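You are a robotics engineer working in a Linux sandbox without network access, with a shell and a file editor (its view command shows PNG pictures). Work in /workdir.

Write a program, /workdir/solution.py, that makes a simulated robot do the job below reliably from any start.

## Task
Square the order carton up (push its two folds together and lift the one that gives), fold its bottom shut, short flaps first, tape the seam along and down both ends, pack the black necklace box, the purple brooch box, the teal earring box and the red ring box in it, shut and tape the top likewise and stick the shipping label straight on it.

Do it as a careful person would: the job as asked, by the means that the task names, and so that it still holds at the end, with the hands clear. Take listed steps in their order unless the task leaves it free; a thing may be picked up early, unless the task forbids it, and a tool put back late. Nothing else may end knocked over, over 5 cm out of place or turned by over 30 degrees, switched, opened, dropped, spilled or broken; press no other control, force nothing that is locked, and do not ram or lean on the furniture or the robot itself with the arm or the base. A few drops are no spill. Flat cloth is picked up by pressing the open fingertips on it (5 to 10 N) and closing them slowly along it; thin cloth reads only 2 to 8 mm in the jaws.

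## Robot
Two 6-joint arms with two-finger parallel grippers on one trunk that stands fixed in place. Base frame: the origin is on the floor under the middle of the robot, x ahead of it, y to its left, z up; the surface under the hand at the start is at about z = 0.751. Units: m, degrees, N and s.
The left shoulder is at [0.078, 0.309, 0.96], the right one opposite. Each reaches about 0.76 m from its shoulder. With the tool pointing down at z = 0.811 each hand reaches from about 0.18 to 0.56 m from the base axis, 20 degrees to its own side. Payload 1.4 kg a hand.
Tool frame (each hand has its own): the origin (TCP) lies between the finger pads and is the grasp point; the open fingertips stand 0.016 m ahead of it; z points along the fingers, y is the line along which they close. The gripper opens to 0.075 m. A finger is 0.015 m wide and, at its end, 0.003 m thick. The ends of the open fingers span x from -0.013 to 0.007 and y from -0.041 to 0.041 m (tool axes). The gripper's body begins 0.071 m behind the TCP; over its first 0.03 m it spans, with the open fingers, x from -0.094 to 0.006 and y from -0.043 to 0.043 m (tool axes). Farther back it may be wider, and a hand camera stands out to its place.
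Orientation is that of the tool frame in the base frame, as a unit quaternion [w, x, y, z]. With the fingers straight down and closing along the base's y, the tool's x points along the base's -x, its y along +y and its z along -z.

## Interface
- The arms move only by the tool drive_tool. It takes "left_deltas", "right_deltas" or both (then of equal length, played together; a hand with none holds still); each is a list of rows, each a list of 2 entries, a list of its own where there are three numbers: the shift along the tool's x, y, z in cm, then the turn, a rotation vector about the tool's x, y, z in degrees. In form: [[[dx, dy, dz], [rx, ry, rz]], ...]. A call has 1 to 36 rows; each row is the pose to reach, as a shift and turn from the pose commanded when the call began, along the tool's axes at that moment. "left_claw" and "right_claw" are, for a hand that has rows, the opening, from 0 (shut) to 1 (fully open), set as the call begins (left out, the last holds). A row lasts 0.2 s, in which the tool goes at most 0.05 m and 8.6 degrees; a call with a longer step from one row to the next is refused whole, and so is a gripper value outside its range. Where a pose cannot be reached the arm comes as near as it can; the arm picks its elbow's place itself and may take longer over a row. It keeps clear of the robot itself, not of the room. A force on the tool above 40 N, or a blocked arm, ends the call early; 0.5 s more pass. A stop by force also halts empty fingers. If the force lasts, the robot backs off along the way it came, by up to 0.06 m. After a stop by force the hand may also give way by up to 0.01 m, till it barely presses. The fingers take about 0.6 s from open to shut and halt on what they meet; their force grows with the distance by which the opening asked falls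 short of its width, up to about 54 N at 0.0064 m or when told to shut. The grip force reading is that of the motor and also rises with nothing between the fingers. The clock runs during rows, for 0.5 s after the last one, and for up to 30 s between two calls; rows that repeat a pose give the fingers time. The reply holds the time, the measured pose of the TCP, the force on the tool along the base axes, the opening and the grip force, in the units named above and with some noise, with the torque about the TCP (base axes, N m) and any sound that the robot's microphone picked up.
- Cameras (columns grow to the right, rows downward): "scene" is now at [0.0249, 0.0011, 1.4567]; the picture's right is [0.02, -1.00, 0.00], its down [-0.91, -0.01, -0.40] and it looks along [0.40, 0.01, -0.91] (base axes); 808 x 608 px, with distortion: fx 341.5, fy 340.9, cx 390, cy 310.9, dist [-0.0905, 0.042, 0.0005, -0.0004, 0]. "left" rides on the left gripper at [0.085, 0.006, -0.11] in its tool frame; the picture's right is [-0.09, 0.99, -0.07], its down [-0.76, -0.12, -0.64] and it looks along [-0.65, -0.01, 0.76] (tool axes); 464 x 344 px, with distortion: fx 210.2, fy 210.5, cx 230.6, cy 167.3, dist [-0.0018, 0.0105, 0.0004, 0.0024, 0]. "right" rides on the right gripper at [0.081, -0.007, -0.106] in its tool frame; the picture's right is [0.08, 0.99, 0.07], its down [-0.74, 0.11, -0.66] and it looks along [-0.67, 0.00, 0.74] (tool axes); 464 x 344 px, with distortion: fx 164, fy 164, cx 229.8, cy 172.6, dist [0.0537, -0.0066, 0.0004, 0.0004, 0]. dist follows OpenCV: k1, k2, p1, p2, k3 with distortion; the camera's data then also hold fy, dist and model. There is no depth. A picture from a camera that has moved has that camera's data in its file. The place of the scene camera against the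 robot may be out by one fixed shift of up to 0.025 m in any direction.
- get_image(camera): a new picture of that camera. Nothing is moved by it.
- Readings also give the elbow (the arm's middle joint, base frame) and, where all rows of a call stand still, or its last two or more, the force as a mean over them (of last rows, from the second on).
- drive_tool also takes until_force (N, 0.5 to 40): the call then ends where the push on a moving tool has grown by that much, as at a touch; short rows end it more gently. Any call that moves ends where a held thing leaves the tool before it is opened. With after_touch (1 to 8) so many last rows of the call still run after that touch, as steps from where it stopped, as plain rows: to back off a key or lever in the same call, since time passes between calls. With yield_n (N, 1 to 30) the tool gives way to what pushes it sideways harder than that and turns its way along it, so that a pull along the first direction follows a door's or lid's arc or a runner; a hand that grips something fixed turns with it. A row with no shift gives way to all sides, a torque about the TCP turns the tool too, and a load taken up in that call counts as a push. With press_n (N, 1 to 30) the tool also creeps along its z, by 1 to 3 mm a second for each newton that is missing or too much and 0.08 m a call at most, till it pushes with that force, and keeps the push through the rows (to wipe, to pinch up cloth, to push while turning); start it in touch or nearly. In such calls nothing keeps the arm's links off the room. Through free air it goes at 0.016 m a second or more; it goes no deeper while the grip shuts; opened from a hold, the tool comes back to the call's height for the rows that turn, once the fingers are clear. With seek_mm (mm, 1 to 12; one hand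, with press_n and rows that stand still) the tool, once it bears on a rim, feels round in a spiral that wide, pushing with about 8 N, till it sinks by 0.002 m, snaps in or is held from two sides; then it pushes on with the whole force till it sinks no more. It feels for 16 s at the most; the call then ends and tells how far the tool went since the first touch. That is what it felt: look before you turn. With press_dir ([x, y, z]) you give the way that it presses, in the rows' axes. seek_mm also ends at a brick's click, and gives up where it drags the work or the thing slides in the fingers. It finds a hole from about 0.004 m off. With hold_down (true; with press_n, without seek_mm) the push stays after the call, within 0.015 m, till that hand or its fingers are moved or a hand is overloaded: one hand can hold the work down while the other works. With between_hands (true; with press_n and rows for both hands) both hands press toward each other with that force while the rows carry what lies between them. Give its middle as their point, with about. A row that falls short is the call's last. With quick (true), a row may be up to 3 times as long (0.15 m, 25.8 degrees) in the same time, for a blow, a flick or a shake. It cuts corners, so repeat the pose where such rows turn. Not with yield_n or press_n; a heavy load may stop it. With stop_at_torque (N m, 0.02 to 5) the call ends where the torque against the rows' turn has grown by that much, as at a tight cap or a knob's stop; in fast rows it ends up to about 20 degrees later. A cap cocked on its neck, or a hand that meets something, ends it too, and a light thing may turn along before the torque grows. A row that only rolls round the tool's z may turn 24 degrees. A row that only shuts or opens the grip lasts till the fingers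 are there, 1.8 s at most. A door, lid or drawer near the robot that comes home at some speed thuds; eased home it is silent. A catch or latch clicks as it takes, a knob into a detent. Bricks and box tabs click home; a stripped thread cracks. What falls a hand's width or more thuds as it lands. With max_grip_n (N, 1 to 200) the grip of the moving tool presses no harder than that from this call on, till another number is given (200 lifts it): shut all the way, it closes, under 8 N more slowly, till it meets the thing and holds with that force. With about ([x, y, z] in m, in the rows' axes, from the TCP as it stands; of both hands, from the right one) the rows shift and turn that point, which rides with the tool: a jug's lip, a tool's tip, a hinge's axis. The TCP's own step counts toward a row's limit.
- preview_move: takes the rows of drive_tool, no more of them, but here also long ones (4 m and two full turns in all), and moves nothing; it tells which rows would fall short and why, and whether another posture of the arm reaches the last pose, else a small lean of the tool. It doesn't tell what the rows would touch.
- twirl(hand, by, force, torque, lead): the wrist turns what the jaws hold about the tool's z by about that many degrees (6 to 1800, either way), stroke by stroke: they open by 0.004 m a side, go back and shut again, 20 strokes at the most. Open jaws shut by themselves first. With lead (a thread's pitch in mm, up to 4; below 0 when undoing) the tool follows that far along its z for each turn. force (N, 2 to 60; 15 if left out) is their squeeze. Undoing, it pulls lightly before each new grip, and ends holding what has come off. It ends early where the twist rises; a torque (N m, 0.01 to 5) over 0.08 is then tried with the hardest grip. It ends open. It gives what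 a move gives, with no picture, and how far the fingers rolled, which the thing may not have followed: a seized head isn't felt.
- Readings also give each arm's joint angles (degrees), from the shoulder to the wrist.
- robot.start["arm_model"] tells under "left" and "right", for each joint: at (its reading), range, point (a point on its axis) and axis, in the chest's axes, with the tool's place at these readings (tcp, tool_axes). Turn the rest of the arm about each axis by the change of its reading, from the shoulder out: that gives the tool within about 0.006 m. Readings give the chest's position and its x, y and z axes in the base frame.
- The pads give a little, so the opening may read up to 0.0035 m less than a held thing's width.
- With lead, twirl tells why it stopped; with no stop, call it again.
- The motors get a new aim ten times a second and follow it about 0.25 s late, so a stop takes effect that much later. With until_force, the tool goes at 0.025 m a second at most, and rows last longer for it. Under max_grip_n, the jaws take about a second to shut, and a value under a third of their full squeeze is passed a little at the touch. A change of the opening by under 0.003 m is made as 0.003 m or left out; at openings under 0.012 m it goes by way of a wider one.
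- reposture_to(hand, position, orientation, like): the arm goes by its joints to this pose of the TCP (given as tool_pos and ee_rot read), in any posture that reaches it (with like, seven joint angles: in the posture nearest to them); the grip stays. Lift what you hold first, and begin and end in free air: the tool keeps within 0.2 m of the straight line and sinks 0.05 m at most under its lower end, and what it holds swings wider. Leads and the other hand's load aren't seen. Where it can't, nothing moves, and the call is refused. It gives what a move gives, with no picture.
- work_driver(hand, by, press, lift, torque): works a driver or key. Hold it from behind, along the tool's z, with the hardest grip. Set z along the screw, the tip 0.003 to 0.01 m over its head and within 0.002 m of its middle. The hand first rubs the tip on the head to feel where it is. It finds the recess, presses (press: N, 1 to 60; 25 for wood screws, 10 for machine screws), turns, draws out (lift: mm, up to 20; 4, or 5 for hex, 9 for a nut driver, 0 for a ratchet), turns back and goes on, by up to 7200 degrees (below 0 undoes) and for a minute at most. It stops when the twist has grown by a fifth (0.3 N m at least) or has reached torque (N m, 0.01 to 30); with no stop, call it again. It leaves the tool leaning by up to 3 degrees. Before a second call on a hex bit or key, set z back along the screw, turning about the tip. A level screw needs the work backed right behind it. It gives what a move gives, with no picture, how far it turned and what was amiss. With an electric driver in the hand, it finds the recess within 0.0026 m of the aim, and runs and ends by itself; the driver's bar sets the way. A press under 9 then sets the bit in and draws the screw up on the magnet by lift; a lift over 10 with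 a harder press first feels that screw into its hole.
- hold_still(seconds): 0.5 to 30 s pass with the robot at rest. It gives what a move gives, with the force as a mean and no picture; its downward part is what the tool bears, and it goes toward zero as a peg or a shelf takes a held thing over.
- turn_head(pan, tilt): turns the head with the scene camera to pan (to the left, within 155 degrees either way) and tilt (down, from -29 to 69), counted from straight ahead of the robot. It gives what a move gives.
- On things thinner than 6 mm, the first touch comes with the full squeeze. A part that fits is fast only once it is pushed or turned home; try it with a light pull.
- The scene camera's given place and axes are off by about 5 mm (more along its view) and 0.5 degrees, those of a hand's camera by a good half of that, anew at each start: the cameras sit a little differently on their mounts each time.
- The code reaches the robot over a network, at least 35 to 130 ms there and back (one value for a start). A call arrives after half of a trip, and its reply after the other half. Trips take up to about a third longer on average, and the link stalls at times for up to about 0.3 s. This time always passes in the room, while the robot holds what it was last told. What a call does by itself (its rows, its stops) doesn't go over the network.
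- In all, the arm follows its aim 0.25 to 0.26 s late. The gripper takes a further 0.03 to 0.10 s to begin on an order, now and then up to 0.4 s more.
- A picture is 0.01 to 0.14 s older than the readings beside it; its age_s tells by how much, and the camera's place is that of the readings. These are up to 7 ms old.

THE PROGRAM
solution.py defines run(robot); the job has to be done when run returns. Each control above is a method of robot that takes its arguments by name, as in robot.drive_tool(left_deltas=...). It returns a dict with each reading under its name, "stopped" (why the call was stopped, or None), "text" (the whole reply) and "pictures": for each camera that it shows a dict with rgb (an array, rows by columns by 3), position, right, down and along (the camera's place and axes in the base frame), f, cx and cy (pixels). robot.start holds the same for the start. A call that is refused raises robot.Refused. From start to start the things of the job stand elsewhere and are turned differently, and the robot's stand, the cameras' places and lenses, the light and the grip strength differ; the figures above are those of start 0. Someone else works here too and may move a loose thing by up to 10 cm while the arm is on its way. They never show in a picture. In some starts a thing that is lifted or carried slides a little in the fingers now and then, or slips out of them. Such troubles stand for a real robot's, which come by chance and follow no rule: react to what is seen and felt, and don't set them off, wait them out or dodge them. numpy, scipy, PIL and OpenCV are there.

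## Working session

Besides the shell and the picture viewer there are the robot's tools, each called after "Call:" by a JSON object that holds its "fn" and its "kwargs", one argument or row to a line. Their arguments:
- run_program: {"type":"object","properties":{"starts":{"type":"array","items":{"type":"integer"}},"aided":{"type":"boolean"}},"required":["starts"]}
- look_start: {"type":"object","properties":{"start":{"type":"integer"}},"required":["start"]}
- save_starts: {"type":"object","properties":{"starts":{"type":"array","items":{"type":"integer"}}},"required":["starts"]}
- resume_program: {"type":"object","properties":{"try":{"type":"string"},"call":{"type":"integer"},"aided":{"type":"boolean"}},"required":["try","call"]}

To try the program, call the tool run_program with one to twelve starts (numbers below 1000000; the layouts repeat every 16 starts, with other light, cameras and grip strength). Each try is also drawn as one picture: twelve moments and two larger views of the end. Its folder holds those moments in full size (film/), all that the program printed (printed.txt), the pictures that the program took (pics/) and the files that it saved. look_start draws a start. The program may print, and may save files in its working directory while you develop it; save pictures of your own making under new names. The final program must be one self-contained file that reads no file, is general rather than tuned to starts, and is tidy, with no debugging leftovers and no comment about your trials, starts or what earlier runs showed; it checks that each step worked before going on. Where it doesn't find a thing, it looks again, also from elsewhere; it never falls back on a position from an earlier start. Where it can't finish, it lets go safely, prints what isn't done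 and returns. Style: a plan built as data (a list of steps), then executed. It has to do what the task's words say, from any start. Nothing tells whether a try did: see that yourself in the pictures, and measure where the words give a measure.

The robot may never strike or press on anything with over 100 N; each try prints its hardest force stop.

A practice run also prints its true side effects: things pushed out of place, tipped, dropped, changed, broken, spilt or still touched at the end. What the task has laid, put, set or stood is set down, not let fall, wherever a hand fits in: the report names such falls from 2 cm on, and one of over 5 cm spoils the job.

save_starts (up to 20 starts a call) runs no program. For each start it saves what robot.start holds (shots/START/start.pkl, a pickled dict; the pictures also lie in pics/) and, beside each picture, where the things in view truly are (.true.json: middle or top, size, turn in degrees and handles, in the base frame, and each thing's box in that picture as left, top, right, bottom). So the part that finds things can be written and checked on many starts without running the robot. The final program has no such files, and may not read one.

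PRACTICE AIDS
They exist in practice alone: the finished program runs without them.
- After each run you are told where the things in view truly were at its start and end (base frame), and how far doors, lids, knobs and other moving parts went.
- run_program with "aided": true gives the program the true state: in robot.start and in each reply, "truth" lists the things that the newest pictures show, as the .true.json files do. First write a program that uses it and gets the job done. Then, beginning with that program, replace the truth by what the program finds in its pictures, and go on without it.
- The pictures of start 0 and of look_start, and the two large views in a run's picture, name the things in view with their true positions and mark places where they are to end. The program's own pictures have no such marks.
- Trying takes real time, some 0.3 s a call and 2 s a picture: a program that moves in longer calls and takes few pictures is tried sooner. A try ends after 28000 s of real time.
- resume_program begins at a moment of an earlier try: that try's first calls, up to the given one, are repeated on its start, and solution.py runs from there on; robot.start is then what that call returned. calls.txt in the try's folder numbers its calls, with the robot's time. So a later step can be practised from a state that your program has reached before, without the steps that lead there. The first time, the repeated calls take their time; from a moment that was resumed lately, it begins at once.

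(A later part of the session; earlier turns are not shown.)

```bash
cd /workdir && cat dev/erect.py dev/main.py dev/drive.py dev/dry.py
```

```text
# ---------------------------------------------------------------- squaring the carton up and turning it over

FLAT, FLAT_GYRATION = (LENGTH + WIDTH, DEPTH + 2 * FLAP), 0.1
OPENING = [0, 20, 12, 0.02, 56, 18, 5, -0.055], [0.01, 12, 12, 0.02, 8, 6, 5, 0.012]
OPENED, AJAR, SHEARED, FLAP_GAP = 87.0, 30.0, 151.0, 0.058


def opening_hands(c, x, angle, off=0.0, up=0.0):
    """The left fingers lean away from their fold and stop the lower layer; the right ones overhang theirs and lift the upper."""
    u, v = c.R[:, 0], -c.R[:, 2]
    R = turn(v, -np.interp(angle, [50, 90], [19, 37])) @ leaning(v, x[1])
    S = turn(v, 3 - max(0, angle - 40) * 0.35) @ leaning(v, x[2])
    foot = c.corners()[0] + x[0] * v + (up - CARD) * Z + (np.interp(angle, [54, 85], [0, abs(x[3])]) - 0.007) * u
    wall = turn(v, -angle) @ u
    edge = foot + (LENGTH + 0.001) * u + WIDTH * wall - np.interp(angle, [0, 10, 20, 45], [-0.001, 0, 0.004, 0.012]) * Z
    return {"left": (foot + np.interp(angle, [40, 52], [0, 0.025]) * wall - off * u - R @ [0.007 * np.tanh(x[1] / 5), -0.003, TIP[2]], R),
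            "right": (edge + off * u - S @ [0.007 * np.tanh(x[2] / 5), 0.003, TIP[2]], S)}


def flap_grasp(c, x, gap=0.0, off=0.0):
    """The left hand's pose with the back wall's bottom flap between its fingers, near the lower one."""
    way, tilt, pitch, aside = np.minimum(x, [64, 26, 18, 0])
    R = c.R @ turn(X, -pitch) @ frame(turn(Y, -way) @ -Z, x=-X) @ turn(X, tilt)
    bite = 0.024 / math.cos(math.radians(way))
    return c.hinge(2) + c.R @ [max(aside, -0.07), 0, FLAP + off] - R @ [0.007, -0.35 * gap, TIP[2] - bite], R


def flap_pinch(c, side, way, pitch, aside=0.0, up=0.0):
    """A hand's pose with the edge of an upright flap between its fingers."""
    along = c.side(side)[1] * way
    return c.hinge(side) + (FLAP - 0.012) * c.flap(side)[0] + up * Z + aside * along, leaning(along, min(pitch, 66))


def opening_cost(job, c, x, want=0.012):
    """How awkward it is to open a flat carton and then take hold of it."""
    room, blocks = job.room, job.room.blocks(["carton", "table"])
    opened = c.sheared(AJAR)
    return (sum(room.squeeze(opening_hands(c, x, *key), 0, blocks, want) for key in ((0, 0.008), (AJAR, 0.01), (60,), (OPENED,)))
            + sum(room.squeeze({"left": flap_grasp(opened, x[4:], FLAP_GAP, off)}, FLAP_GAP, blocks, want) for off in (0, 0.03))
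            + 100 * max(0, abs(x[0]) - 0.03, abs(x[3]) - 0.06) + max(0, max(x[1:3]) - 35) / 3)


def opening_plan(job):
    return tune(partial(opening_cost, job, job.carton), *OPENING, 5, 15)


def pushed(place, push):
    """Where the flat carton (x, y, yaw) gets to, and with it the fingertip that pushes it, and the way of the push.

    A push is: the edge, how far aside from its middle, and how far.
    """
    edge, aside, far = push.T
    first, bend = np.radians(place[..., 2] + 90 * edge), -aside * far / FLAT_GYRATION ** 2
    middle, way = place[..., 0] + 1j * place[..., 1] + far * np.exp(1j * (first + bend / 2)), np.exp(1j * (first + bend))
    finger = middle + way * (1j * aside - np.where(edge % 2, FLAT[1], FLAT[0]) / 2)
    return [np.stack([v.real, v.imag, last], -1) for v, last in ((middle, place[..., 2] + np.degrees(bend)), (finger, 0 * far), (way, 0 * far))]


def gulf(a, b):
    """How far apart two places (x, y, yaw) of the carton are."""
    return np.linalg.norm((a - b) * [1, 1, 0.003], axis=-1)


def opening_place(job):
    """A place near the flat carton at which it can be opened."""
    c = job.carton

    def cost(place, x, want):
        return opening_cost(job, c.moved(*place), x, want) + 2 * job.crowding(c.moved(*place)) + 12 * gulf(place, c.place)

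    place, _ = tune(lambda x: cost(x, OPENING[0], 0.025), [0.435, -0.25, -97], [0.025, 0.06, 11], 5, 30)
    return tune(lambda x: cost(x[:3], x[3:], 0.022), [*place, *OPENING[0]], [0.012, 0.012, 6, *OPENING[1]], 8, 20)[0][:3]


def first_pushes(job, goal):
    """The pushes with which the shortest ways of the flat carton to a goal begin."""
    pushes = np.array([(edge, aside, stroke / (1 + (aside / FLAT_GYRATION) ** 2))
                       for edge, aside, stroke in product(range(4), np.linspace(-0.1, 0.1, 9), (0.018, 0.03, 0.045, 0.07, 0.1))])
    rim = np.array([(edge, aside * FLAT[1 - edge % 2] / 2, 0) for edge, aside in product(range(4), np.linspace(-1, 1, 7)[1:])])

    def space(points):
        return job.room.space(points + job.room.level * Z, "carton")

    places, spent, first, best = np.array([job.carton.place]), np.zeros(1), None, np.full(len(pushes), np.inf)
    for _ in range(4):
        before, push = places.repeat(len(pushes), 0), np.tile(pushes, (len(places), 1))
        first = np.arange(len(pushes)) if first is None else first.repeat(len(pushes))
        (_, start, way), (places, end, _) = pushed(before, push * LEVEL), pushed(before, push)
        outlines = [pushed(p[:, None], np.tile(rim.T[..., None], len(p)).transpose(1, 2, 0))[1] for p in (places, (before + places) / 2)]
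        faults = [0.012 - space(outline).min(1) for outline in outlines] + [0.022 - space(start - 0.015 * way), 0.36 - places[:, 0]]
        faults += [limit for p in (start - 0.015 * way, end) for limit in (0.245 - p[:, 0], p[:, 0] - 0.64)]
        spent = spent.repeat(len(pushes)) + 0.005 + 0.08 * gulf(places, before) + 4 * np.maximum(faults, 0).sum(0)
        score = spent + gulf(places, goal)
        np.minimum.at(best, first, score)
        order = score.argsort()
        keep = order[np.sort(np.unique(np.round(places[order] / [0.015, 0.015, 6]), axis=0, return_index=True)[1])[:40]]
        places, spent, first = places[keep], spent[keep], first[keep]
    return pushes[best.argsort()], np.sort(best)


def place_flat_carton(job):
    """Push the flat carton by its edges till both hands have room at its folds."""
    room, goal = job.room, None
    for _ in range(10):
        c, blocks = job.carton, room.blocks(["carton", "table"])
        awkward = opening_plan(job)[1] if c.skew < 20 else 0
        if awkward < 1.2:
            return
        if goal is None:
            goal = opening_place(job)
            log('   goal', c.place, goal)
        pushes, scores = first_pushes(job, goal)
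        if scores[0] > gulf(goal, c.place) and awkward < 6 or gulf(goal, c.place) < 0.01:
            return

        def finger(push, x, s, off=0.0, up=0.0):
            _, point, way = pushed(c.place, push * [1, 1, s])
            R = turn(Y, -x[0]) @ turn(X, x[1]) @ turn(Z, x[2]) @ DOWN
            return touch(point - off * way, way, R)[0] * LEVEL + touch((room.level + 0.001 + up) * Z, -Z, R)[0] * Z, R

        plans, keys = [], ((0, 0.012, 0.04), (0, 0.012), (0.5,), (1, 0.008))
        for push, score in zip(pushes, scores):
            if len(plans) == 12 or any(plan[0] < score + 0.005 for plan in plans):
                break
            hand = "left" if pushed(c.place, push)[1][1] > -0.02 else "right"
            x, cost = tune(lambda x: sum(room.squeeze({hand: finger(push, x, *key)}, 0, blocks, 0.015) for key in keys),
                           [10, 0, 0], [12, 8, 35], 4, 12)
            plans.append((score + cost / 100, hand, push, x))
        _, hand, push, x = min(plans, key=lambda plan: plan[0])
        log('   push', hand, push, x, len(plans), '->', pushed(c.place, push)[0])
        job.go(hand, finger(push, x, 0, 0.012, 0.04), 0)
        job.move({hand: [finger(push, x, 0, 0.012)] + [finger(push, x, s) for s in np.linspace(0, 1, 5)]}, step=0.01)
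        job.move({hand: [finger(push, x, 1, 0.008), finger(push, x, 1, 0.008, 0.04)]})
        job.expect(c.moved(*pushed(c.place, push)[0]))
        job.park(hand)
        see_carton(job)
    raise Trouble("the flat carton does not get to a free place")


def open_carton(job):
    """Push the two folds together and lift the one that gives."""
    c = job.carton
    if c.skew > 20:
        return
    x, _ = opening_plan(job)
    u, start, hard = c.R[:, 0], max(0, c.skew - 3), 14 + 3 * job.tries
    amiss = dict.fromkeys(HANDS, NONE)

    def hands(*state):
        return {h: (p + amiss[h], R) for h, (p, R) in opening_hands(c, x, *state).items()}

    def lift(angles, step, stop, down, push, **options):
        job.move([hands(a) for a in angles], step=step, push={"left": stop * u - down * Z, "right": push}, **options)

    job.go("left", hands(start, 0.005, 0.05)["left"], 0)
    job.go("right", hands(start, 0.013, 0.05)["right"], 0)
    check(np.linalg.norm(see_carton(job).p - c.p) < 0.008, "the carton has been moved")
    job.move({"left": hands(start, 0.003, 0.012)["left"], "right": hands(start, 0.013, 0.015)["right"]}, step=0.015)
    job.move({"left": hands(start)["left"], "right": hands(start, 0.013)["right"]}, step=0.005, push={"left": -6 * Z})
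    lift([start], 0.005, 0, 6, NONE, rest=1)
    lift([start], 0.005, 5, 6, -7 * u, rest=4)
    amiss.update({h: np.clip((arm.pose[0] - arm.aim[0]) @ u * 0.7, -0.01, 0.01) * u for h, arm in job.arm.items()})
    lift([start + 4.7], 0.002, hard, 6, -(hard + 3) * u)
    lift([start + 9.5], 0.003, hard, 6, -(hard + 3) * u)
    lift([start + 15, start + 20], 0.006, 7, 3, -8 * u)
    lift(np.linspace(start + 25, 40, 4), 0.013, 4, 0, -4 * u - Z)
    lift(np.linspace(45, OPENED, 9), 0.012, 2.5, 0, -2.5 * u - Z)
    lift(np.linspace(OPENED, AJAR, 12), 0.008, 0, 0, NONE)
    job.move([hands(AJAR, 0.01), hands(AJAR, 0.01, 0.04)])
    job.expect(c.sheared(AJAR))
    job.park()
    check(see_carton(job).skew > 20, "the carton has not opened")


def stand_carton_up(job):
    """Take the opened carton by its upper bottom flap and stand it on its top flaps."""
    room, c = job.room, job.carton
    if c.R[2, 2] > 0.9:
        return

    def poses(x):
        end = Carton([x[4], x[5], room.level + DEPTH / 2 + FLAP], turn(Z, x[6]), c.skew)
        shut, flush, down = flap_grasp(c, x[:4]), *(flap_grasp(m, x[:4] * [1, 0, 0, 1]) for m in (c, end))
        load = (filled(c.blocks(), 0.3) - flush[0]) @ flush[1]

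        def clear(pose):
            return raised(pose, max(0, room.level + 0.04 - pose[0][2] - (load @ pose[1][2]).min()))

        return end, [flap_grasp(c, x[:4], FLAP_GAP, off) for off in (0.035, 0)] + [clear(blend(shut, down, s)) for s in (0.1, 0.4, 0.7, 1)] + [down]

    def cost(x):
        end, way = poses(x)
        return (sum(room.squeeze({"left": pose}, FLAP_GAP, blocks, 0.015) for pose in way) + 2 * job.crowding(end)
                + room.squeeze({"left": flap_pinch(end, 3, -1, 55, 0, 0.045), "right": flap_pinch(end, 1, 1, 30, 0, 0.045)}, 0.04, blocks) / 2)

    blocks = room.blocks(["carton"])
    x, _ = tune(cost, [*OPENING[0][4:], 0.41, -0.19, -65], [*OPENING[1][4:], 0.025, 0.03, 12], 7, 20)
    end, way = poses(x)
    log('   grasp', x)
    job.go("left", way[0], FLAP_GAP)
    job.move({"left": way[1]}, step=0.01)
    job.jaws("left", 0)
    check(job.arm["left"].gap > 0.001, "the flap is not between the fingers")
    job.move({"left": way[2:-1]})
    job.move({"left": way[-1]}, step=0.01)
    job.jaws("left", 0.03)
    job.move({"left": backed(way[-2], 0.01)})
    job.expect(end)
    job.park()
    check(see_carton(job).R[2, 2] > 0.9, "the carton does not stand")


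def square_carton(job):
    """Each hand takes a short flap, and they shear the walls so far past square that they spring back to it."""
    room, far, blocks = job.room, SHEARED, job.room.blocks(["carton"])

    def awkward(place):
        square = job.carton.sheared(90).moved(*place)
        return 4 * job.crowding(square, want=0.022) + sum(room.squeeze(short_fingers(square, TUCKING, a), 0, blocks) for a in (0, 145))

    goal, _ = tune(awkward, FOR_SQUARING, [0.015, 0.025, 8], 6, 20)
    for _ in range(4):
        c = job.carton
        if abs(c.skew - 89) < 6:
            return

        def state(x, s):
            keys = [[c.skew, *c.place, *x[:2]], [far, *x[8:], *x[:2] + x[2:4]], [90, *goal, *x[:2] + x[4:6]]]
            skew, *place, yaw, left, right = (np.interp(s, [0, 1, 2], values) for values in np.transpose(keys))
            return Carton([*place, c.p[2]], turn(Z, yaw), skew), {"left": (3, -1, left, x[6]), "right": (1, 1, right, x[7])}

        def hands(x, s, up=0.0):
            m, grips = state(x, s)
            return {h: flap_pinch(m, *grip, up) for h, grip in grips.items()}

        def cost(x):
            return (sum(room.squeeze(hands(x, s, up), up, blocks) for s, up in ((0, 0.045), (0.5, 0.012), (1, 0.012), (2, 0.04)))
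                    + 3 * sum(job.crowding(state(x, s)[0], want=0.02) for s in (0.5, 1, 1.5)))

        x, _ = tune(cost, [45, 28, 0, 0, 0, 0, 0, 0, *goal + [0, 0, 100 - far]], [12, 12, 6, 6, 6, 6, 0.008, 0.008, 0.02, 0.025, 12], 8, 24)
        log('   square', x)
        for hand in HANDS:
            job.go(hand, hands(x, 0, 0.045)[hand], 0.04)
        job.move(hands(x, 0), step=0.02)
        job.jaws(HANDS, 0)
        job.move([hands(x, s, 0.012) for s in np.linspace(0, 1, 14)], step=0.02)
        job.move([hands(x, s, 0.012) for s in np.linspace(1, 2, 9)[1:]] + [hands(x, 2)], step=0.02)
        job.jaws(HANDS, 0.024)
        job.move(hands(x, 2, 0.04))
        job.expect(state(x, 2)[0])
        job.park()
        skew = see_carton(job).skew
        far = np.clip(far + 90 - skew if (far > 90) == (skew < 90) else 180 - far + skew - 90, 20, 160)
    raise Trouble("the carton does not stay square")


def turn_carton_over(job):
    """Clamp the carton between two fingertips, lift it so that it swings round, and lay it on its taped end."""
    room, c = job.room, job.carton
    out, deep, end, clamp = 0.066, 0.078, LENGTH / 2 + CARD, 5.5

    def state(x, s, off=0.0):
        """From 0 to 1 the carton is lifted, till 2 carried, till 3 laid down."""
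        k = np.interp(s, [0.5, 2], [0, 1])
        K, foot = turn(Z, x[12] * k) @ c.R, np.r_[c.p[:2], room.level]
        R = K @ turn(Y, np.interp(s, [0, 0.4, 0.8, 1, 2, 3], [0, 18, 46, 100, 100, 180]))
        up = foot - out * c.R[:, 0] + np.interp(s, [0, 1], [0.17 - deep, 0.215]) * Z
        arc = turn(Y, np.interp(s, [2, 3], [-85, 0])) @ [end + out, 0, deep] - end * X
        down = [x[13], x[14], room.level + np.interp(s, [2, 2.1], [0.03, 0])] + turn(Z, x[12]) @ c.R @ arc
        axle, across, hands = up + np.interp(s, [1, 2], [0, 1]) * (down - up), K[:, 1], {}
        for hand, side, (first, last) in zip(HANDS, (1, -1), x[:12].reshape(2, 2, 3)):
            lean, pitch, roll = first + k * (last - first)
            axes = K @ turn(Y, -pitch) @ turn(X, -side * lean) @ DOWN @ turn(Z, side * roll)
            hands[hand] = touch(axle + side * across * (WIDTH / 2 + CARD + off), -side * across, axes)
        return Carton(axle + R @ [out, 0, deep - 0.05], R, c.skew, c.flaps), across, hands

    def cost(x):
        keys = [state(x, *key) for key in ((0, 0), (0, 0.02), (1, 0), (2, 0), (3, 0), (3, 0.02))]
        return sum(room.squeeze(hands, 0, blocks, snug=m.blocks()) for m, _, hands in keys) + sum(job.crowding(m) for m, _, _ in keys[2:5])

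    def carry(stages, force, **options):
        _, across, hands = zip(*(state(x, s) for s in stages))
        job.move(list(hands), step=0.02, spin=8, **options,
                 push={h: [force * (0.08 * Z - side * n) for n in across] for h, side in zip(HANDS, (1, -1))})

    blocks = room.blocks(["carton"])
    x, _ = tune(cost, [42, 50, -18, 42, 40, -18, 42, 12, -16, 42, 35, -16, 32, 0.465, -0.2], [5, 12, 3] * 4 + [10, 0.012, 0.015], 8, 20)
    for hand in HANDS:
        job.go(hand, state(x, 0, 0.02)[2][hand], 0)
    carry([0], 0)
    carry([0], clamp, rest=2)
    for a, b in pairwise([0, 0.4, 0.8, 1, 2, 2.1, 2.3, 2.5, 2.75, 3]):
        carry(np.linspace(a, b, round((b - a) / 0.05) + 1)[1:], clamp)
    carry([3], 0, rest=2)
    over, _, hands = state(x, 3, 0.025)
    job.move(hands, step=0.02)
    job.expect(Carton([*over.p[:2], room.level + DEPTH / 2 + CARD / 2], over.R @ turn(Y, 180), 90, [[0] * 4, [90] * 4]))
    job.park()
    see_carton(job)


# ---------------------------------------------------------------- the plan


def place_carton(job, usual):
    """Bring the standing carton to its usual place, or as far round the right shoulder from there as it takes to be free."""
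    shoulder = job.arm["right"].kin.base * LEVEL
    places = {swing: shoulder + turn(Z, swing) @ (usual - shoulder) + swing * Z for swing in range(-12, 25, 2)}
    shift_carton(job, places[min(places, key=lambda swing: job.crowding(job.carton.moved(*places[swing]), want=0.04) + abs(swing) / 40)])


def check_shut(job):
    check(see_carton(job, flaps=True).flaps[0].min() > 84, "the tape does not hold the flaps")


def let_go(job):
    """After trouble: put back what is held and take the hands off everything."""
    rig, room = job.rig, job.room
    for hand in ("right", "left"):
        arm, taken_at = job.arm[hand], room.taken_at.get(hand)
        with suppress(Trouble, rig.robot.Refused):
            job.bear(**{hand: NONE})
        with suppress(Trouble, rig.robot.Refused):
            if taken_at:
                rig.swing({hand: arm.want + LIFT}, step=0.015)
                job.go(hand, raised(taken_at, 0.06))
                job.move({hand: taken_at}, step=0.012)
        room.drop(hand)
        arm.weight, arm.at = 0.0, TIP
        with suppress(Trouble, rig.robot.Refused):
            job.jaws(hand, arm.gap + 0.015, max_grip_n=200)
            rig.swing({hand: arm.want + LIFT}, step=0.02)
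    for hand in ("right", "left", "right"):
        with suppress(Trouble, rig.robot.Refused):
            job.park(hand)


SHUTTING = [trap_short_flaps, fold_long_flaps, take_gun, tape_seam, put_gun_back, check_shut]
PLAN = [("find the things", [look_around, make_room]),
        ("open the flat carton", [place_flat_carton, open_carton]),
        ("square the carton up", [stand_carton_up, square_carton]),
        ("shut and tape its bottom", [partial(fold_short_flaps, usual=TUCKING), partial(place_carton, usual=FOR_THE_BOTTOM), *SHUTTING]),
        ("turn it over", [turn_carton_over]),
        *((f"pack the {name}", [partial(place_carton, usual=FOR_PACKING), partial(pack_box, name=name)]) for name in BOXES),
        ("shut and tape its top", [partial(place_carton, usual=FOR_THE_TOP), partial(fold_short_flaps, usual=BENDING), *SHUTTING]),
        ("stick the shipping label on it", [stick_label]),
        ("leave the tape gun as it lay", [straighten_gun])]

def enc(v):
    if isinstance(v, (Block, Carton, Gun)): return ('$', type(v).__name__, v.__dict__)
    return {k: enc(w) for k, w in v.items()} if isinstance(v, dict) else v
def dec(v):
    if isinstance(v, tuple) and len(v) == 3 and isinstance(v[0], str) and v[0] == '$':
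        o = object.__new__(globals()[v[1]]); o.__dict__.update(v[2]); return o
    return {k: dec(w) for k, w in v.items()} if isinstance(v, dict) else v
def mark(job, name, at=None):
    checkpoint(job.rig, name, z0=job.room.level, at=at, job=enc({k: v for k, v in job.__dict__.items() if k not in ('rig', 'arm', 'room')}), room={k: v for k, v in job.room.__dict__.items() if k != 'rig'})
def resumed(robot, run, n, base=None):
    g, ex = restore(robot, run, n, base); job = Job(g.robot); job.rig = g; job.arm = g.arm
    if 'job' not in ex: furnish(job, ex['z0'], ex['points']); return job, (0, 1)
    job.__dict__.update(dec(ex['job'])); job.room = Room(g, ex['z0']); job.room.__dict__.update(ex['room'])
    if 'boxes' in job.__dict__: job.things = dict(job.__dict__.pop('boxes'), gun=job.__dict__.pop('gun'))
    return job, ex['at']
WATCH = {}
def watch(job):
    play = job.rig.play
    def low(k, v):
        if v < WATCH.get(k, (9e9,))[0]:
            f = sys._getframe(2)
            while f.f_code.co_name in ('line', 'swing', 'move', 'go', 'bear', 'park', 'roll', 'lay', 'lift', 'carry', 'fold'): f = f.f_back
            WATCH[k] = v, f.f_lineno
    def watched(paths, *a, **k):
        room = job.room; n = max(map(len, paths.values()))
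        for i in range(n - 1, -1, -2):
            q = {h: paths[h][min(i, len(paths[h]) - 1)] if h in paths else job.arm[h].want for h in HANDS}; balls = {h: room.balls(h, q[h]) for h in HANDS}
            low('arms', 1000 * min(room.between(link_balls(job.arm[h].kin, q[h]), balls[other_hand(h)]) for h in HANDS))
            for h in paths:
                A = job.arm[h]; low(h[0] + 'm', 2.5 * A.margin(A.true_pose(q[h], 0))); b = balls[h]
                for name, t in room.things.items():
                    if name not in ('carton', 'table') and distances(A.true_pose(q[h], 0)[0][None], np.array(t))[0] > 0.012: low(h[0] + '>' + name[:5], 1000 * (distances(b[:, :3], np.array(t)) - b[:, 3]).min())
        return play(paths, *a, **k)
    job.rig.play = watched
def watched(limit=9):
    s = ' '.join('%s%.0f@%d' % (k, v / (2.5 if k[1:] == 'm' else 1), n) for k, (v, n) in WATCH.items() if v < limit); WATCH.clear(); return s
def drive(job, at=(0, 0), until=(99, 0), tries=1):
    import traceback
    for k, (what, actions) in enumerate(PLAN):
        for job.tries in range(tries if k >= at[0] else 0):
            try:
                for i, action in enumerate(actions):
                    if (k, i) < at and not job.tries: continue
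                    if (k, i) >= until: return
                    name = getattr(action, 'func', action).__name__; t = time.process_time(); log('>>', k, i, name); action(job)
                    if w := watched(): log('   WATCH', w)
                    mark(job, '%s %.1f s' % (name, time.process_time() - t), (k, i + 1))
                break
            except (Trouble, job.rig.robot.Refused) as e:
                log('TROUBLE', name, e, [f.lineno for f in traceback.extract_tb(e.__traceback__)][1:3], traceback.extract_tb(e.__traceback__)[1].line[:90]); print('TROUBLE', name, e) if _LOG else None
                if _LOG: job.rig.look('scene')
                if job.tries == tries - 1: return
                let_go(job); see_carton(job); see_gun(job)
    log('ALL DONE'); print('ALL DONE') if _LOG else None
def run(robot):
    if hasattr(type(robot), 'DRY') and not RESUME:
        n = int(sys.argv[1]) % 16 if len(sys.argv) > 1 else 3; job, at = resumed(robot, (60 + n // 8, 16 + n), 42)
    elif RESUME: job, at = resumed(robot, *RESUME)
    else: job, at = Job(Counted(robot)), (0, 0); note_truth(robot.start)
    if is_dry(job): watch(job)
    drive(job, AT or at, UNTIL, TRIES)
    if not is_dry(job):
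        log('>> end'); let_go(job); job.rig.swing(both(np.array([-100., -20, 60, 0, 0, 0])))
    bye(job.rig)
RESUME, AT, UNTIL, TRIES = None, None, (99, 0), 1
# dry run of solution.py on a purely kinematic robot
import sys, pickle, runpy, numpy as np
S = runpy.run_path('/workdir/solution.py'); globals().update({k: v for k, v in S.items() if not k.startswith('__')})
class Dry:
    DRY = 1
    class Refused(Exception): pass
    def __init__(s, n):
        s.start = pickle.load(open(f'/workdir/shots/{n}/start.pkl', 'rb')); s.kin = {h: Kinematics(h) for h in HANDS}
        s.pose = {h: s.kin[h].pose(s.kin[h].from_reading(s.start['arm_model'][h]['at'])) for h in HANDS}; s.gap = dict(left=.075, right=.075); s.t = 0; s.truth = []; s.n = 0
    def adopt(s, rig, truth):
        s.pose = {h: a.sent for h, a in rig.arm.items()}; s.truth = list(truth.values())
    def reply(s):
        r = dict(s.start, stopped=None, text='', clock=s.t, truth=s.truth); s.n += 1
        for h in HANDS:
            q = s.kin[h].joints(*s.pose[h]); d = s.kin[h].side
            r[h + '_joint angles'] = [-d * q[0], q[1], 0, q[2], q[3], d * q[4] + 90, -d * q[5]]; r[h + '_finger_gap'] = s.gap[h]
        return r
    def drive_tool(s, **k):
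        for h in HANDS:
            if h + '_deltas' in k:
                rows = k[h + '_deltas']; assert 1 <= len(rows) <= 36; p, R = s.pose[h]; last = p, R; m = 3 if k.get('quick') else 1
                for d, r in rows:
                    new = p + R @ d / 100, R @ from_rotvec(r); a, b = apart(last, new); last = new
                    if a > .05 * m or b > 8.6 * m: raise s.Refused('step too long')
                s.pose[h] = last
                if h + '_claw' in k: s.gap[h] = k[h + '_claw'] * .075
        s.t += .5 + .2 * len(rows); return s.reply()
    def hold_still(s, seconds): s.t += seconds; return s.reply()
    def get_image(s, camera): return s.reply()
    def turn_head(s, pan, tilt): return s.reply()
    def reposture_to(s, hand, position, orientation, like=None): s.pose[hand] = np.array(position), from_quat(orientation); return s.reply()
r = Dry(int(sys.argv[1]) if len(sys.argv) > 1 else 3); run(r); print('dry ok: %d calls, %.0f s' % (r.n, r.t))
```

```bash
cd /workdir && cat dev/flaps.py dev/tape.py
```

```text
# ---------------------------------------------------------------- shifting the carton and folding its flaps

STRADDLE, HOOK = 0.04, 0.055

# For each hand: its short flap, how far it bends it, and its usual lean. An empty carton has room for more than a full one.
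TUCKING = {"left": (3, 162, [14, -16, 90, -15, 9, 0, 0.028]), "right": (1, 162, [14, 10, -90, -15, -6, 0, -0.028])}
BENDING = {"left": (3, 138, [38, 0, 0, -5, 0, 0, 0]), "right": (1, 130, [12, 28, -70, -7, -8, -12, -0.006])}


def shift_carton(job, goal):
    """Bring the open carton to a place (x, y, yaw) by one of its upright flaps. Without a bottom it would shear if it were drawn."""
    room = job.room
    for _ in range(5):
        c, now = job.carton, job.carton.place
        if (np.abs(goal - now) < [0.01, 0.015, 3.5]).all():
            return

        def state(x, s):
            return c.moved(*(now + s * min(1, x[2]) * (goal - now)))

        def hold(hand, side, way, x, s, up=0.0):
            return {hand: flap_pinch(state(x, s), side, way, *x[:2], up)}

        def stretch(how, x):
            return 8 * (1 - x[2]) - min(12, *(job.arm[how[0]].margin(hold(*how, x, *key)[how[0]]) for key in keys))

        def cost(how, x):
            return 5 * max(0, 1 - x[2]) + sum(room.squeeze(hold(*how, x, s, up), 0.03, blocks, snug=np.delete(state(x, s).blocks(), 4 + how[1], 0))
                                              for s, up in keys)

        blocks, keys = room.blocks(["carton"]), ((0, 0), (0, 0.042), (1, 0), (1, 0.042))
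        guesses = sorted(min((stretch(how, x) + abs(x[0] - 25) / 40 + how[1] % 2, how, x) for x in product(range(-45, 66, 10), [0], [1.1, 0.5]))
                         for how in product(HANDS, np.flatnonzero(c.flaps[0] < 20), (1, -1)))
        check(guesses, "the carton has no flap to be drawn by")
        x, _, how = min(((*tune(partial(cost, how), x, [12, 0.012, 0.1], 3, 12), how) for _, how, x in guesses[:3]), key=lambda plan: round(plan[1], 1))
        log('   by', how[0], int(how[1]), how[2], x, '%.1f' % _)
        job.go(how[0], hold(*how, x, 0, 0.042)[how[0]], 0.04)
        job.move(hold(*how, x, 0), step=0.02)
        job.jaws(how[0], 0)
        job.move([hold(*how, x, s, 0.004 if c.flaps[1].min() > 45 else 0.03) for s in np.linspace(0, 1, 7)] + [hold(*how, x, 1)], step=0.02)
        job.jaws(how[0], 0.025)
        job.move(hold(*how, x, 1, 0.042))
        job.expect(state(x, 1))
        job.park(how[0])
        see_carton(job)
    raise Trouble("the carton does not stay where it is put")


def short_fingers(c, plan, angle, r=0.05, off=0.0):
    """The hands' poses with a fingertip on each short flap."""
    poses = {}
    for hand, (side, most, x) in plan.items():
        (run, face), (_, along, out) = c.flap(side, 0, min(angle, most)), c.side(side)
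        lean, aside, roll = x[:3] + np.interp(angle, [most - 78, most], [0, 1]) * np.array(x[3:6])
        R = turn(along, lean) @ turn(out, aside) @ turn(Z, roll) @ frame(-Z, x=out)
        poses[hand] = touch(c.hinge(side) + r * run + (CARD / 2 + off) * face + x[6] * along, -face, R)
    return poses


def fold_short_flaps(job, usual):
    """Both hands bend the short flaps well past flat, so that they stay down."""
    room, c, plan = job.room, job.carton, dict(usual)
    if c.flaps[0, 1::2].min() > 76:
        return
    deepest, ready, blocks = usual["left"][1], (0, 0.09, 0.015), room.blocks(["carton"])
    keys = [(k, c.folded(0, k[0], 0, k[0]).blocks()) for k in (ready, (0, 0.058), (90,), (130,))]
    for hand, (side, most, x) in usual.items():
        x, _ = tune(lambda x: sum(room.squeeze(short_fingers(c, {**plan, hand: (side, most, x)}, *k), 0, blocks, snug=b) for k, b in keys),
                    x, [3, 8, 12, 2, 5, 8, 0.008], 6, 20)
        plan[hand] = side, most, x
    fingers = partial(short_fingers, c, plan)
    for hand in HANDS:
        job.go(hand, fingers(*ready)[hand], 0)
    job.move([fingers(0, 0.058, 0.015), fingers(0, 0.058)], step=0.02)
    angles = np.r_[8:46:7.5, 55:deepest:9, deepest]
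    job.move([fingers(a, np.interp(a, [0, 90], [0.058, 0.05])) for a in angles], step=0.02,
             push={h: [-c.flap(side, 0, a)[1] * np.interp(a, [0, 40, 140, 162], [0.5, 3.5, 3.5, 6]) for a in angles] for h, (side, _, _) in plan.items()})
    job.move(fingers(deepest - 18), push={h: NONE for h in HANDS})
    job.move([fingers(a) for a in range(deepest - 38, 39, -20)] + [fingers(*ready)], step=0.02)
    job.expect(c.folded(0, deepest - 67, 0, deepest - 67))
    job.park()
    check(see_carton(job, flaps=True).flaps[0, 1::2].min() > 52, "a short flap has not stayed down")


def trap_short_flaps(job):
    """The right hand holds both short flaps flat while the left twists the far long flap over them."""
    room, c = job.room, job.carton
    if c.flaps[0, 1::2].min() > 82:
        return
    u, v = c.R[:, 0], c.R[:, 1]

    def pinch(x, angle, off=0.0):
        return c.hinge(2) + (FLAP - 0.014 + off) * c.flap(2, 0, angle)[0] + x[1] * u, turn(u, angle) @ leaning(u, x[0])

    def bar(x, up):
        high = max(0, up - 0.04)
        R = turn(u, x[3] + 250 * high) @ leaning(u, 600 * high - 35)
        return c.p + (DEPTH / 2 - 0.008 + up) * Z - 0.054 * u + x[2] * v - R @ [-0.008, 0, TIP[2]], R

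    blocks, near_flap = room.blocks(["carton"]), c.blocks()[4:5]
    x, _ = tune(lambda x: sum(room.squeeze({"left": pinch(x, a, off), "right": bar(x, up)}, 0, blocks, snug=near_flap)
                              for a, off, up in ((0, 0.045, 0.09), (0, 0, 0.04), (34, 0, 0))) + room.squeeze({"left": pinch(x, 70)}, 0, blocks),
                [78, -0.08, 0, 14], [5, 0.003, 0.004, 4], 4, 15)
    job.go("left", pinch(x, 0, 0.045), 0.034)
    job.move({"left": pinch(x, 0)})
    job.jaws("left", 0)
    job.go("right", bar(x, 0.09), 0)
    job.move({"right": [bar(x, 0.04), bar(x, 0)]}, step=0.01, push={"right": [NONE, -2 * Z]})
    job.bear(right=np.clip(job.arm["right"].felt[2], -5.5, -1) * Z)
    job.move({"left": [pinch(x, a) for a in (5, 10, 15, 20, 27, 34)]}, push={"left": -4 * Z})
    job.move({"right": [bar(x, 0.04), bar(x, 0.09)]}, push={"right": [NONE] * 2})
    job.expect(c.folded(0, 85, 34, 85))
    job.park("right")
    job.move({"left": [pinch(x, a) for a in (42, 51, 60, 70)]})
    job.move({"left": [pinch(x, 52), pinch(x, 36)]}, step=0.008, push={"left": NONE})
    job.jaws("left", 0.025)
    job.move({"left": pinch(x, 36, 0.04)})
    job.expect(c.folded(0, 85, 34, 85))
    job.park()
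    flaps = see_carton(job, flaps=True).flaps[0]
    check(flaps[2] > 20 and flaps[1::2].min() > 76, "the far long flap does not hold the short ones down")


def fold_long_flaps(job):
    """Fold both long flaps flat. The left hand ends up holding them, a finger on each.

    While the near flap is pushed over, the left hand has one finger on the far flap and one behind the far wall.
    """
    room, c = job.room, job.carton
    u, v = c.R[:, 0], c.R[:, 1]

    def spot(side, along, angle, r, off=0.0):
        run, face = c.flap(side, 0, angle)
        return c.hinge(side) + r * run + (CARD / 2 + off) * face + along * u

    def near(x, angle, *where):
        return touch(spot(0, -0.005, angle, *where), -c.flap(0, 0, angle)[1], turn(u, x[0]) @ turn(Z, x[1]) @ leaning(u, x[2]))

    def hook(x, *where):
        R = turn(u, -28) @ leaning(u, x[3])
        return spot(2, -0.005, *where) - R @ [0.007, -HOOK / 2, TIP[2]], R

    def astride(x, *where):
        R = turn(Z, x[5]) @ leaning(u, x[4])
        return spot(2, -0.048, *where) - R @ [0.007, STRADDLE / 2, TIP[2]], R

    def fold(hand, finger, side, angles, reach, backing):
        more, other = NONE, other_hand(hand)
        for angle in angles:
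            force = more - min(5, (angle - c.flaps[0, side]) / (3 + 2 * side)) * c.flap(side, 0, angle)[1]
            job.move({hand: finger(x, angle, reach - angle / 6500), other: job.arm[other].aim}, step=0.007,
                     push={hand: force, other: backing - 0.8 * (force @ v) * v})
            more = np.clip(more + job.arm[hand].felt - force, -2.5, 2.5)

    blocks = room.blocks(["carton"])
    keys = [(left, a, b, c.folded(a[0], 90, b[0], 90).blocks()) for left, a, b in (
        (hook, (0, 0.012, 0.02), (30, 0.05, 0.02)), (hook, (0, 0.06), (90, 0.04)), (hook, (90, 0.046), (90, 0.046)),
        (astride, (90, 0.046), (46, 0.085, 0.02)), (astride, (90, 0.046), (90, 0.054)))]
    x, _ = tune(lambda x: sum(room.squeeze({"left": left(x, *b), "right": near(x, *a)}, {"left": HOOK if left is hook else STRADDLE, "right": 0},
                                           blocks, snug=shape) for left, a, b, shape in keys),
                [42, 0, -8, 50, 52, -5], [8, 15, 10, 10, 10, 10], 5, 20)
    job.go("left", hook(x, c.flaps[0, 2], 0.05, 0.025), HOOK)
    job.go("right", near(x, 0, 0.02, 0.025), 0)
    job.move({"left": hook(x, c.flaps[0, 2], 0.048), "right": near(x, 0, 0.012)})
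    fold("left", hook, 2, [a for a in (16, 32, 50, 70, 90) if a > min(c.flaps[0, 2] + 8, 80)], 0.053, NONE)
    job.move({"left": hook(x, 90, 0.047), "right": [near(x, 0, 0.012, 0.006), near(x, min(0, c.flaps[0, 0]), 0.06, 0.004)]}, step=0.015,
             push={"left": -7 * Z, "right": [NONE] * 2})
    fold("right", near, 0, (14, 28, 43, 58, 75, 90), 0.06, -7 * Z)
    pin = near(x, 90, 0.046)
    job.move({"left": [hook(x, 65, 0.043), hook(x, 46, 0.05), hook(x, 46, 0.07, 0.02)], "right": pin}, step=0.015,
             push={"left": [NONE] * 3, "right": [-8 * Z] * 3})
    job.move({"left": [astride(x, 46, 0.085, 0.02), astride(x, 46, 0.055)]}, step=0.012, claws={"left": STRADDLE / FULL_GAP})
    angles = (55, 65, 75, 83, 90)
    job.move({"left": [astride(x, a, 0.054) for a in angles]}, step=0.007, push={"left": [-c.flap(2, 0, a)[1] * (a - 46) / 9 for a in angles]})
    job.bear(left=-14 * Z, right=NONE)
    job.move({"right": [raised(pin, 0.015), near(x, 90, -0.02, 0.05)]})
    job.expect(c.folded(90, 90, 90, 90))
    job.park("right")
    check(see_carton(job, flaps=True).flaps[0, ::2].min() > 82, "a long flap has got away")


# ---------------------------------------------------------------- taping

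GUN_GRASP = np.array([-0.078, -0.025, -0.008]), turn(Y, -25) @ frame(-Z, x=X)
GUN_WEIGHT, HOLD_DOWN = 4.0, 20.0

# The roller's way: along the seam from its middle, height over the lid, the gun's tilt,
# the push along and up, and the length of a row. Each part ends with a stretch on which tape is laid.
UP_THE_FIRST_END = [(-0.14, -0.042, 85, 0, 0, 0.015), (-0.121, -0.042, 85, 0, 0, 0.01), (-0.121, -0.042, 85, 2.5, 0, 0.001),
                    (-0.121, -0.044, 85, 5, 0, 0.001), (-0.121, -0.034, 85, 5, 0.5, 0.002), (-0.121, -0.008, 85, 4.7, 0.5, 0.004)]
TO_THE_MIDDLE = [(-0.121, -0.005, 85, 0.5, 0.5, 0.001), (-0.122, 0.014, 85, 0, 0.8, 0.005), (-0.102, 0.014, 85, 0.4, 0, 0.005),
                 (-0.099, 0.011, 85, 0.4, -4.8, 0.001), (-0.008, 0.011, 80, 0.4, -5.2, 0.007)]
ALONG_THE_REST = [(0.099, 0.011, 42, 0.3, -5, 0.01)]
DOWN_THE_OTHER_END = [(0.102, 0.011, 41, 0.3, -0.5, 0.002), (0.126, 0.014, 36, 0.5, 0, 0.006), (0.126, -0.008, 33, 0, -0.5, 0.006),
                      (0.121, -0.01, 33, -5, -0.3, 0.0015), (0.122, -0.044, 33, -5.2, -0.4, 0.004)]
CUT = [(0.122 + max(0, tilt - 48) / 2000, -0.044, tilt, -5, 0, 0.005) for tilt in (44, 49, 53, 57)]


def take_gun(job):
    """The wrist may only get askew to the handle, so a pinch with the fingertips first turns the gun into line."""
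    room, arm = job.room, job.arm["right"]
    for _ in range(4):
        gun = job.things["gun"]
        poses = [(gun.at(GUN_GRASP[0]), turn(Z, askew) @ gun.R @ GUN_GRASP[1]) for askew in range(38)]
        pose = max(poses, key=lambda p: min(3, arm.margin(p), arm.margin(raised(p, 0.07))))
        job.go("right", raised(pose, 0.07), 0.06)
        if np.linalg.norm(see_gun(job, "right").at(GUN_GRASP[0]) - pose[0]) < 0.005:
            break
    job.move({"right": raised(pose, 0.02)}, step=0.015)
    job.jaws("right", 0.016, max_grip_n=200)
    job.jaws("right", 0.036)
    job.move({"right": pose}, step=0.01)
    job.jaws("right", 0, rows=4)
    check(0.018 < arm.gap < 0.028, "the tape gun's handle is not between the fingers")
    arm.weight, arm.weight_at = GUN_WEIGHT, GUN_GRASP[1].T @ ([-0.005, -0.012, 0] - GUN_GRASP[0])
    room.carry("right", "gun")
    job.move({"right": raised(pose, 0.1)}, step=0.015)


def tape_seam(job):
    """Roll the tape up one end, along the seam and down the other end, and cut it there."""
    room, c, left, right = job.room, job.carton, job.arm["left"], job.arm["right"]
    way, across, lid = -c.R[:, 0], c.R[:, 1], c.lid

    def roller(s, z, tilt, *_):
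        nose = turn(across, tilt) @ -way
        R = np.c_[nose, cross(nose, across), -across] @ job.held.R.T
        return lid + s * way + z * Z - R @ job.held.at(Gun.ROLLER), R

    def roll(row):
        job.move({"right": roller(*row)}, step=row[5], spin=4, push={"right": (1 + 0.2 * job.tries) * (row[3] * way + row[4] * Z)})
        p, R = right.pose; d = p + R @ right.at - lid; a = (R @ job.held.R)[:, 0]
        log('   roller s %.0f c %.0f z %.0f tilt %.0f' % (1000 * d @ way, 1000 * d @ across, 1000 * d[2], math.degrees(math.atan2(-a[2], -a @ way))), 'F', np.round([right.felt @ way, right.felt @ across, right.felt[2]], 1))

    def lay(rows):
        right.at = see_held_gun(job).at(Gun.ROLLER)
        for row in rows:
            roll(row)
        check(job.heard("rip"), "no tape runs off the gun")

    def beside(x):
        return touch(lid + 0.056 * across + x[2] * way, -Z, turn(Z, x[0]) @ leaning(-across, x[1]) @ turn(Z, x[3]))

    see_held_gun(job)
    swept = [room.balls("right", right.ahead(right.joints(roller(*row)), NONE)) for row in (*ALONG_THE_REST, *DOWN_THE_OTHER_END[1:3], CUT[2])]
    blocks = np.vstack([room.blocks(["carton"]), block(lid + 0.15 * Z, c.R, [0.7, 0.05, 0.3])])

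    def hindrance(x):
        cost = room.squeeze({"left": beside(x)}, 0, blocks, snug=c.blocks())
        if cost > 8:
            return cost + 8
        arm = link_balls(left.kin, left.ahead(left.joints(beside(x)), -14 * Z))
        return cost + 4 * max(0, 1 - min(room.between(arm, balls) for balls in swept) / 0.02) ** 2

    x, _ = tune(hindrance, [45, 70, 0.03, 0], [12, 6, 0.004, 15], 5, 15)
    job.go("right", roller(-0.15, -0.042, 85))
    job.bear(left=-HOLD_DOWN * Z)
    lay(UP_THE_FIRST_END)
    lay(TO_THE_MIDDLE)
    job.bear(left=NONE, right=-6 * Z)
    job.move({"left": [raised(left.aim, 0.015), raised(beside(x), 0.015), beside(x)]}, step=0.015, claws={"left": 0})
    job.bear(left=-7 * Z)
    lay(ALONG_THE_REST)
    job.bear(left=2 * way - HOLD_DOWN * Z)
    lay(DOWN_THE_OTHER_END)
    for row in CUT:
        roll(row)
        if job.heard("snap"):
            break
    roll((0.15, -0.04, row[2], 0, 0, 0.008))
    job.bear(left=NONE)
    job.move({"left": [raised(backed(left.aim, 0.005), 0.02), raised(backed(left.aim, 0.04), 0.04)]})
    roll((0.16, 0.05, row[2], 0, 0, 0.025))
    right.at = TIP


def put_gun_back(job):
    room, arm, home = job.room, job.arm["right"], job.gun_home
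    held = see_held_gun(job)
    poses = [(home.p - R @ held.p, R) for R in (turn(Z, askew) @ home.R @ held.R.T for askew in range(42))]
    pose = max(poses, key=lambda p: min(3, arm.margin(p), arm.margin(raised(p, 0.07))))
    job.go("right", raised(pose, 0.07))
    job.move({"right": raised(pose, 0.004)}, step=0.015)
    arm.weight = 0.0
    job.move({"right": pose}, rest=1)
    job.jaws("right", 0.045)
    room.drop("right")
    job.move({"right": raised(pose, 0.07)})
    job.note("gun", Gun(pose[0] + pose[1] @ held.p, pose[1] @ held.R))
    job.park()
    see_gun(job)


def straighten_gun(job):
    """Where the wrist could only set the gun down askew, push its handle back."""
    room, home, spot = job.room, job.gun_home, np.array([-0.17, -0.037, -0.012])

    def stroke(x):
        R = leaning(turn(Z, x[0]) @ X, x[1]) @ turn(Z, x[2])
        start, end = (touch(g.at(spot - off * Y), g.R[:, 1], R) for g, off in ((gun, 0.015), (home, 0.005)))
        return [raised(start, 0.06), start, end, raised(blend(end, start, 0.1), 0.005), raised(end, 0.06)]

    for _ in range(3):
        gun = see_gun(job)
        if bearing(home.R.T @ gun.R[:, 0]) < 15:
            return
        x, _ = tune(lambda x: sum(room.squeeze({"right": pose}, 0, room.blocks(["gun", "table"])) for pose in stroke(x)), [-15, 20, 0], [15, 8, 15], 4, 12)
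        job.go("right", stroke(x)[0], 0)
        job.move({"right": stroke(x)[1:]}, step=0.012)
        job.park()
    raise Trouble("the tape gun lies askew")
```

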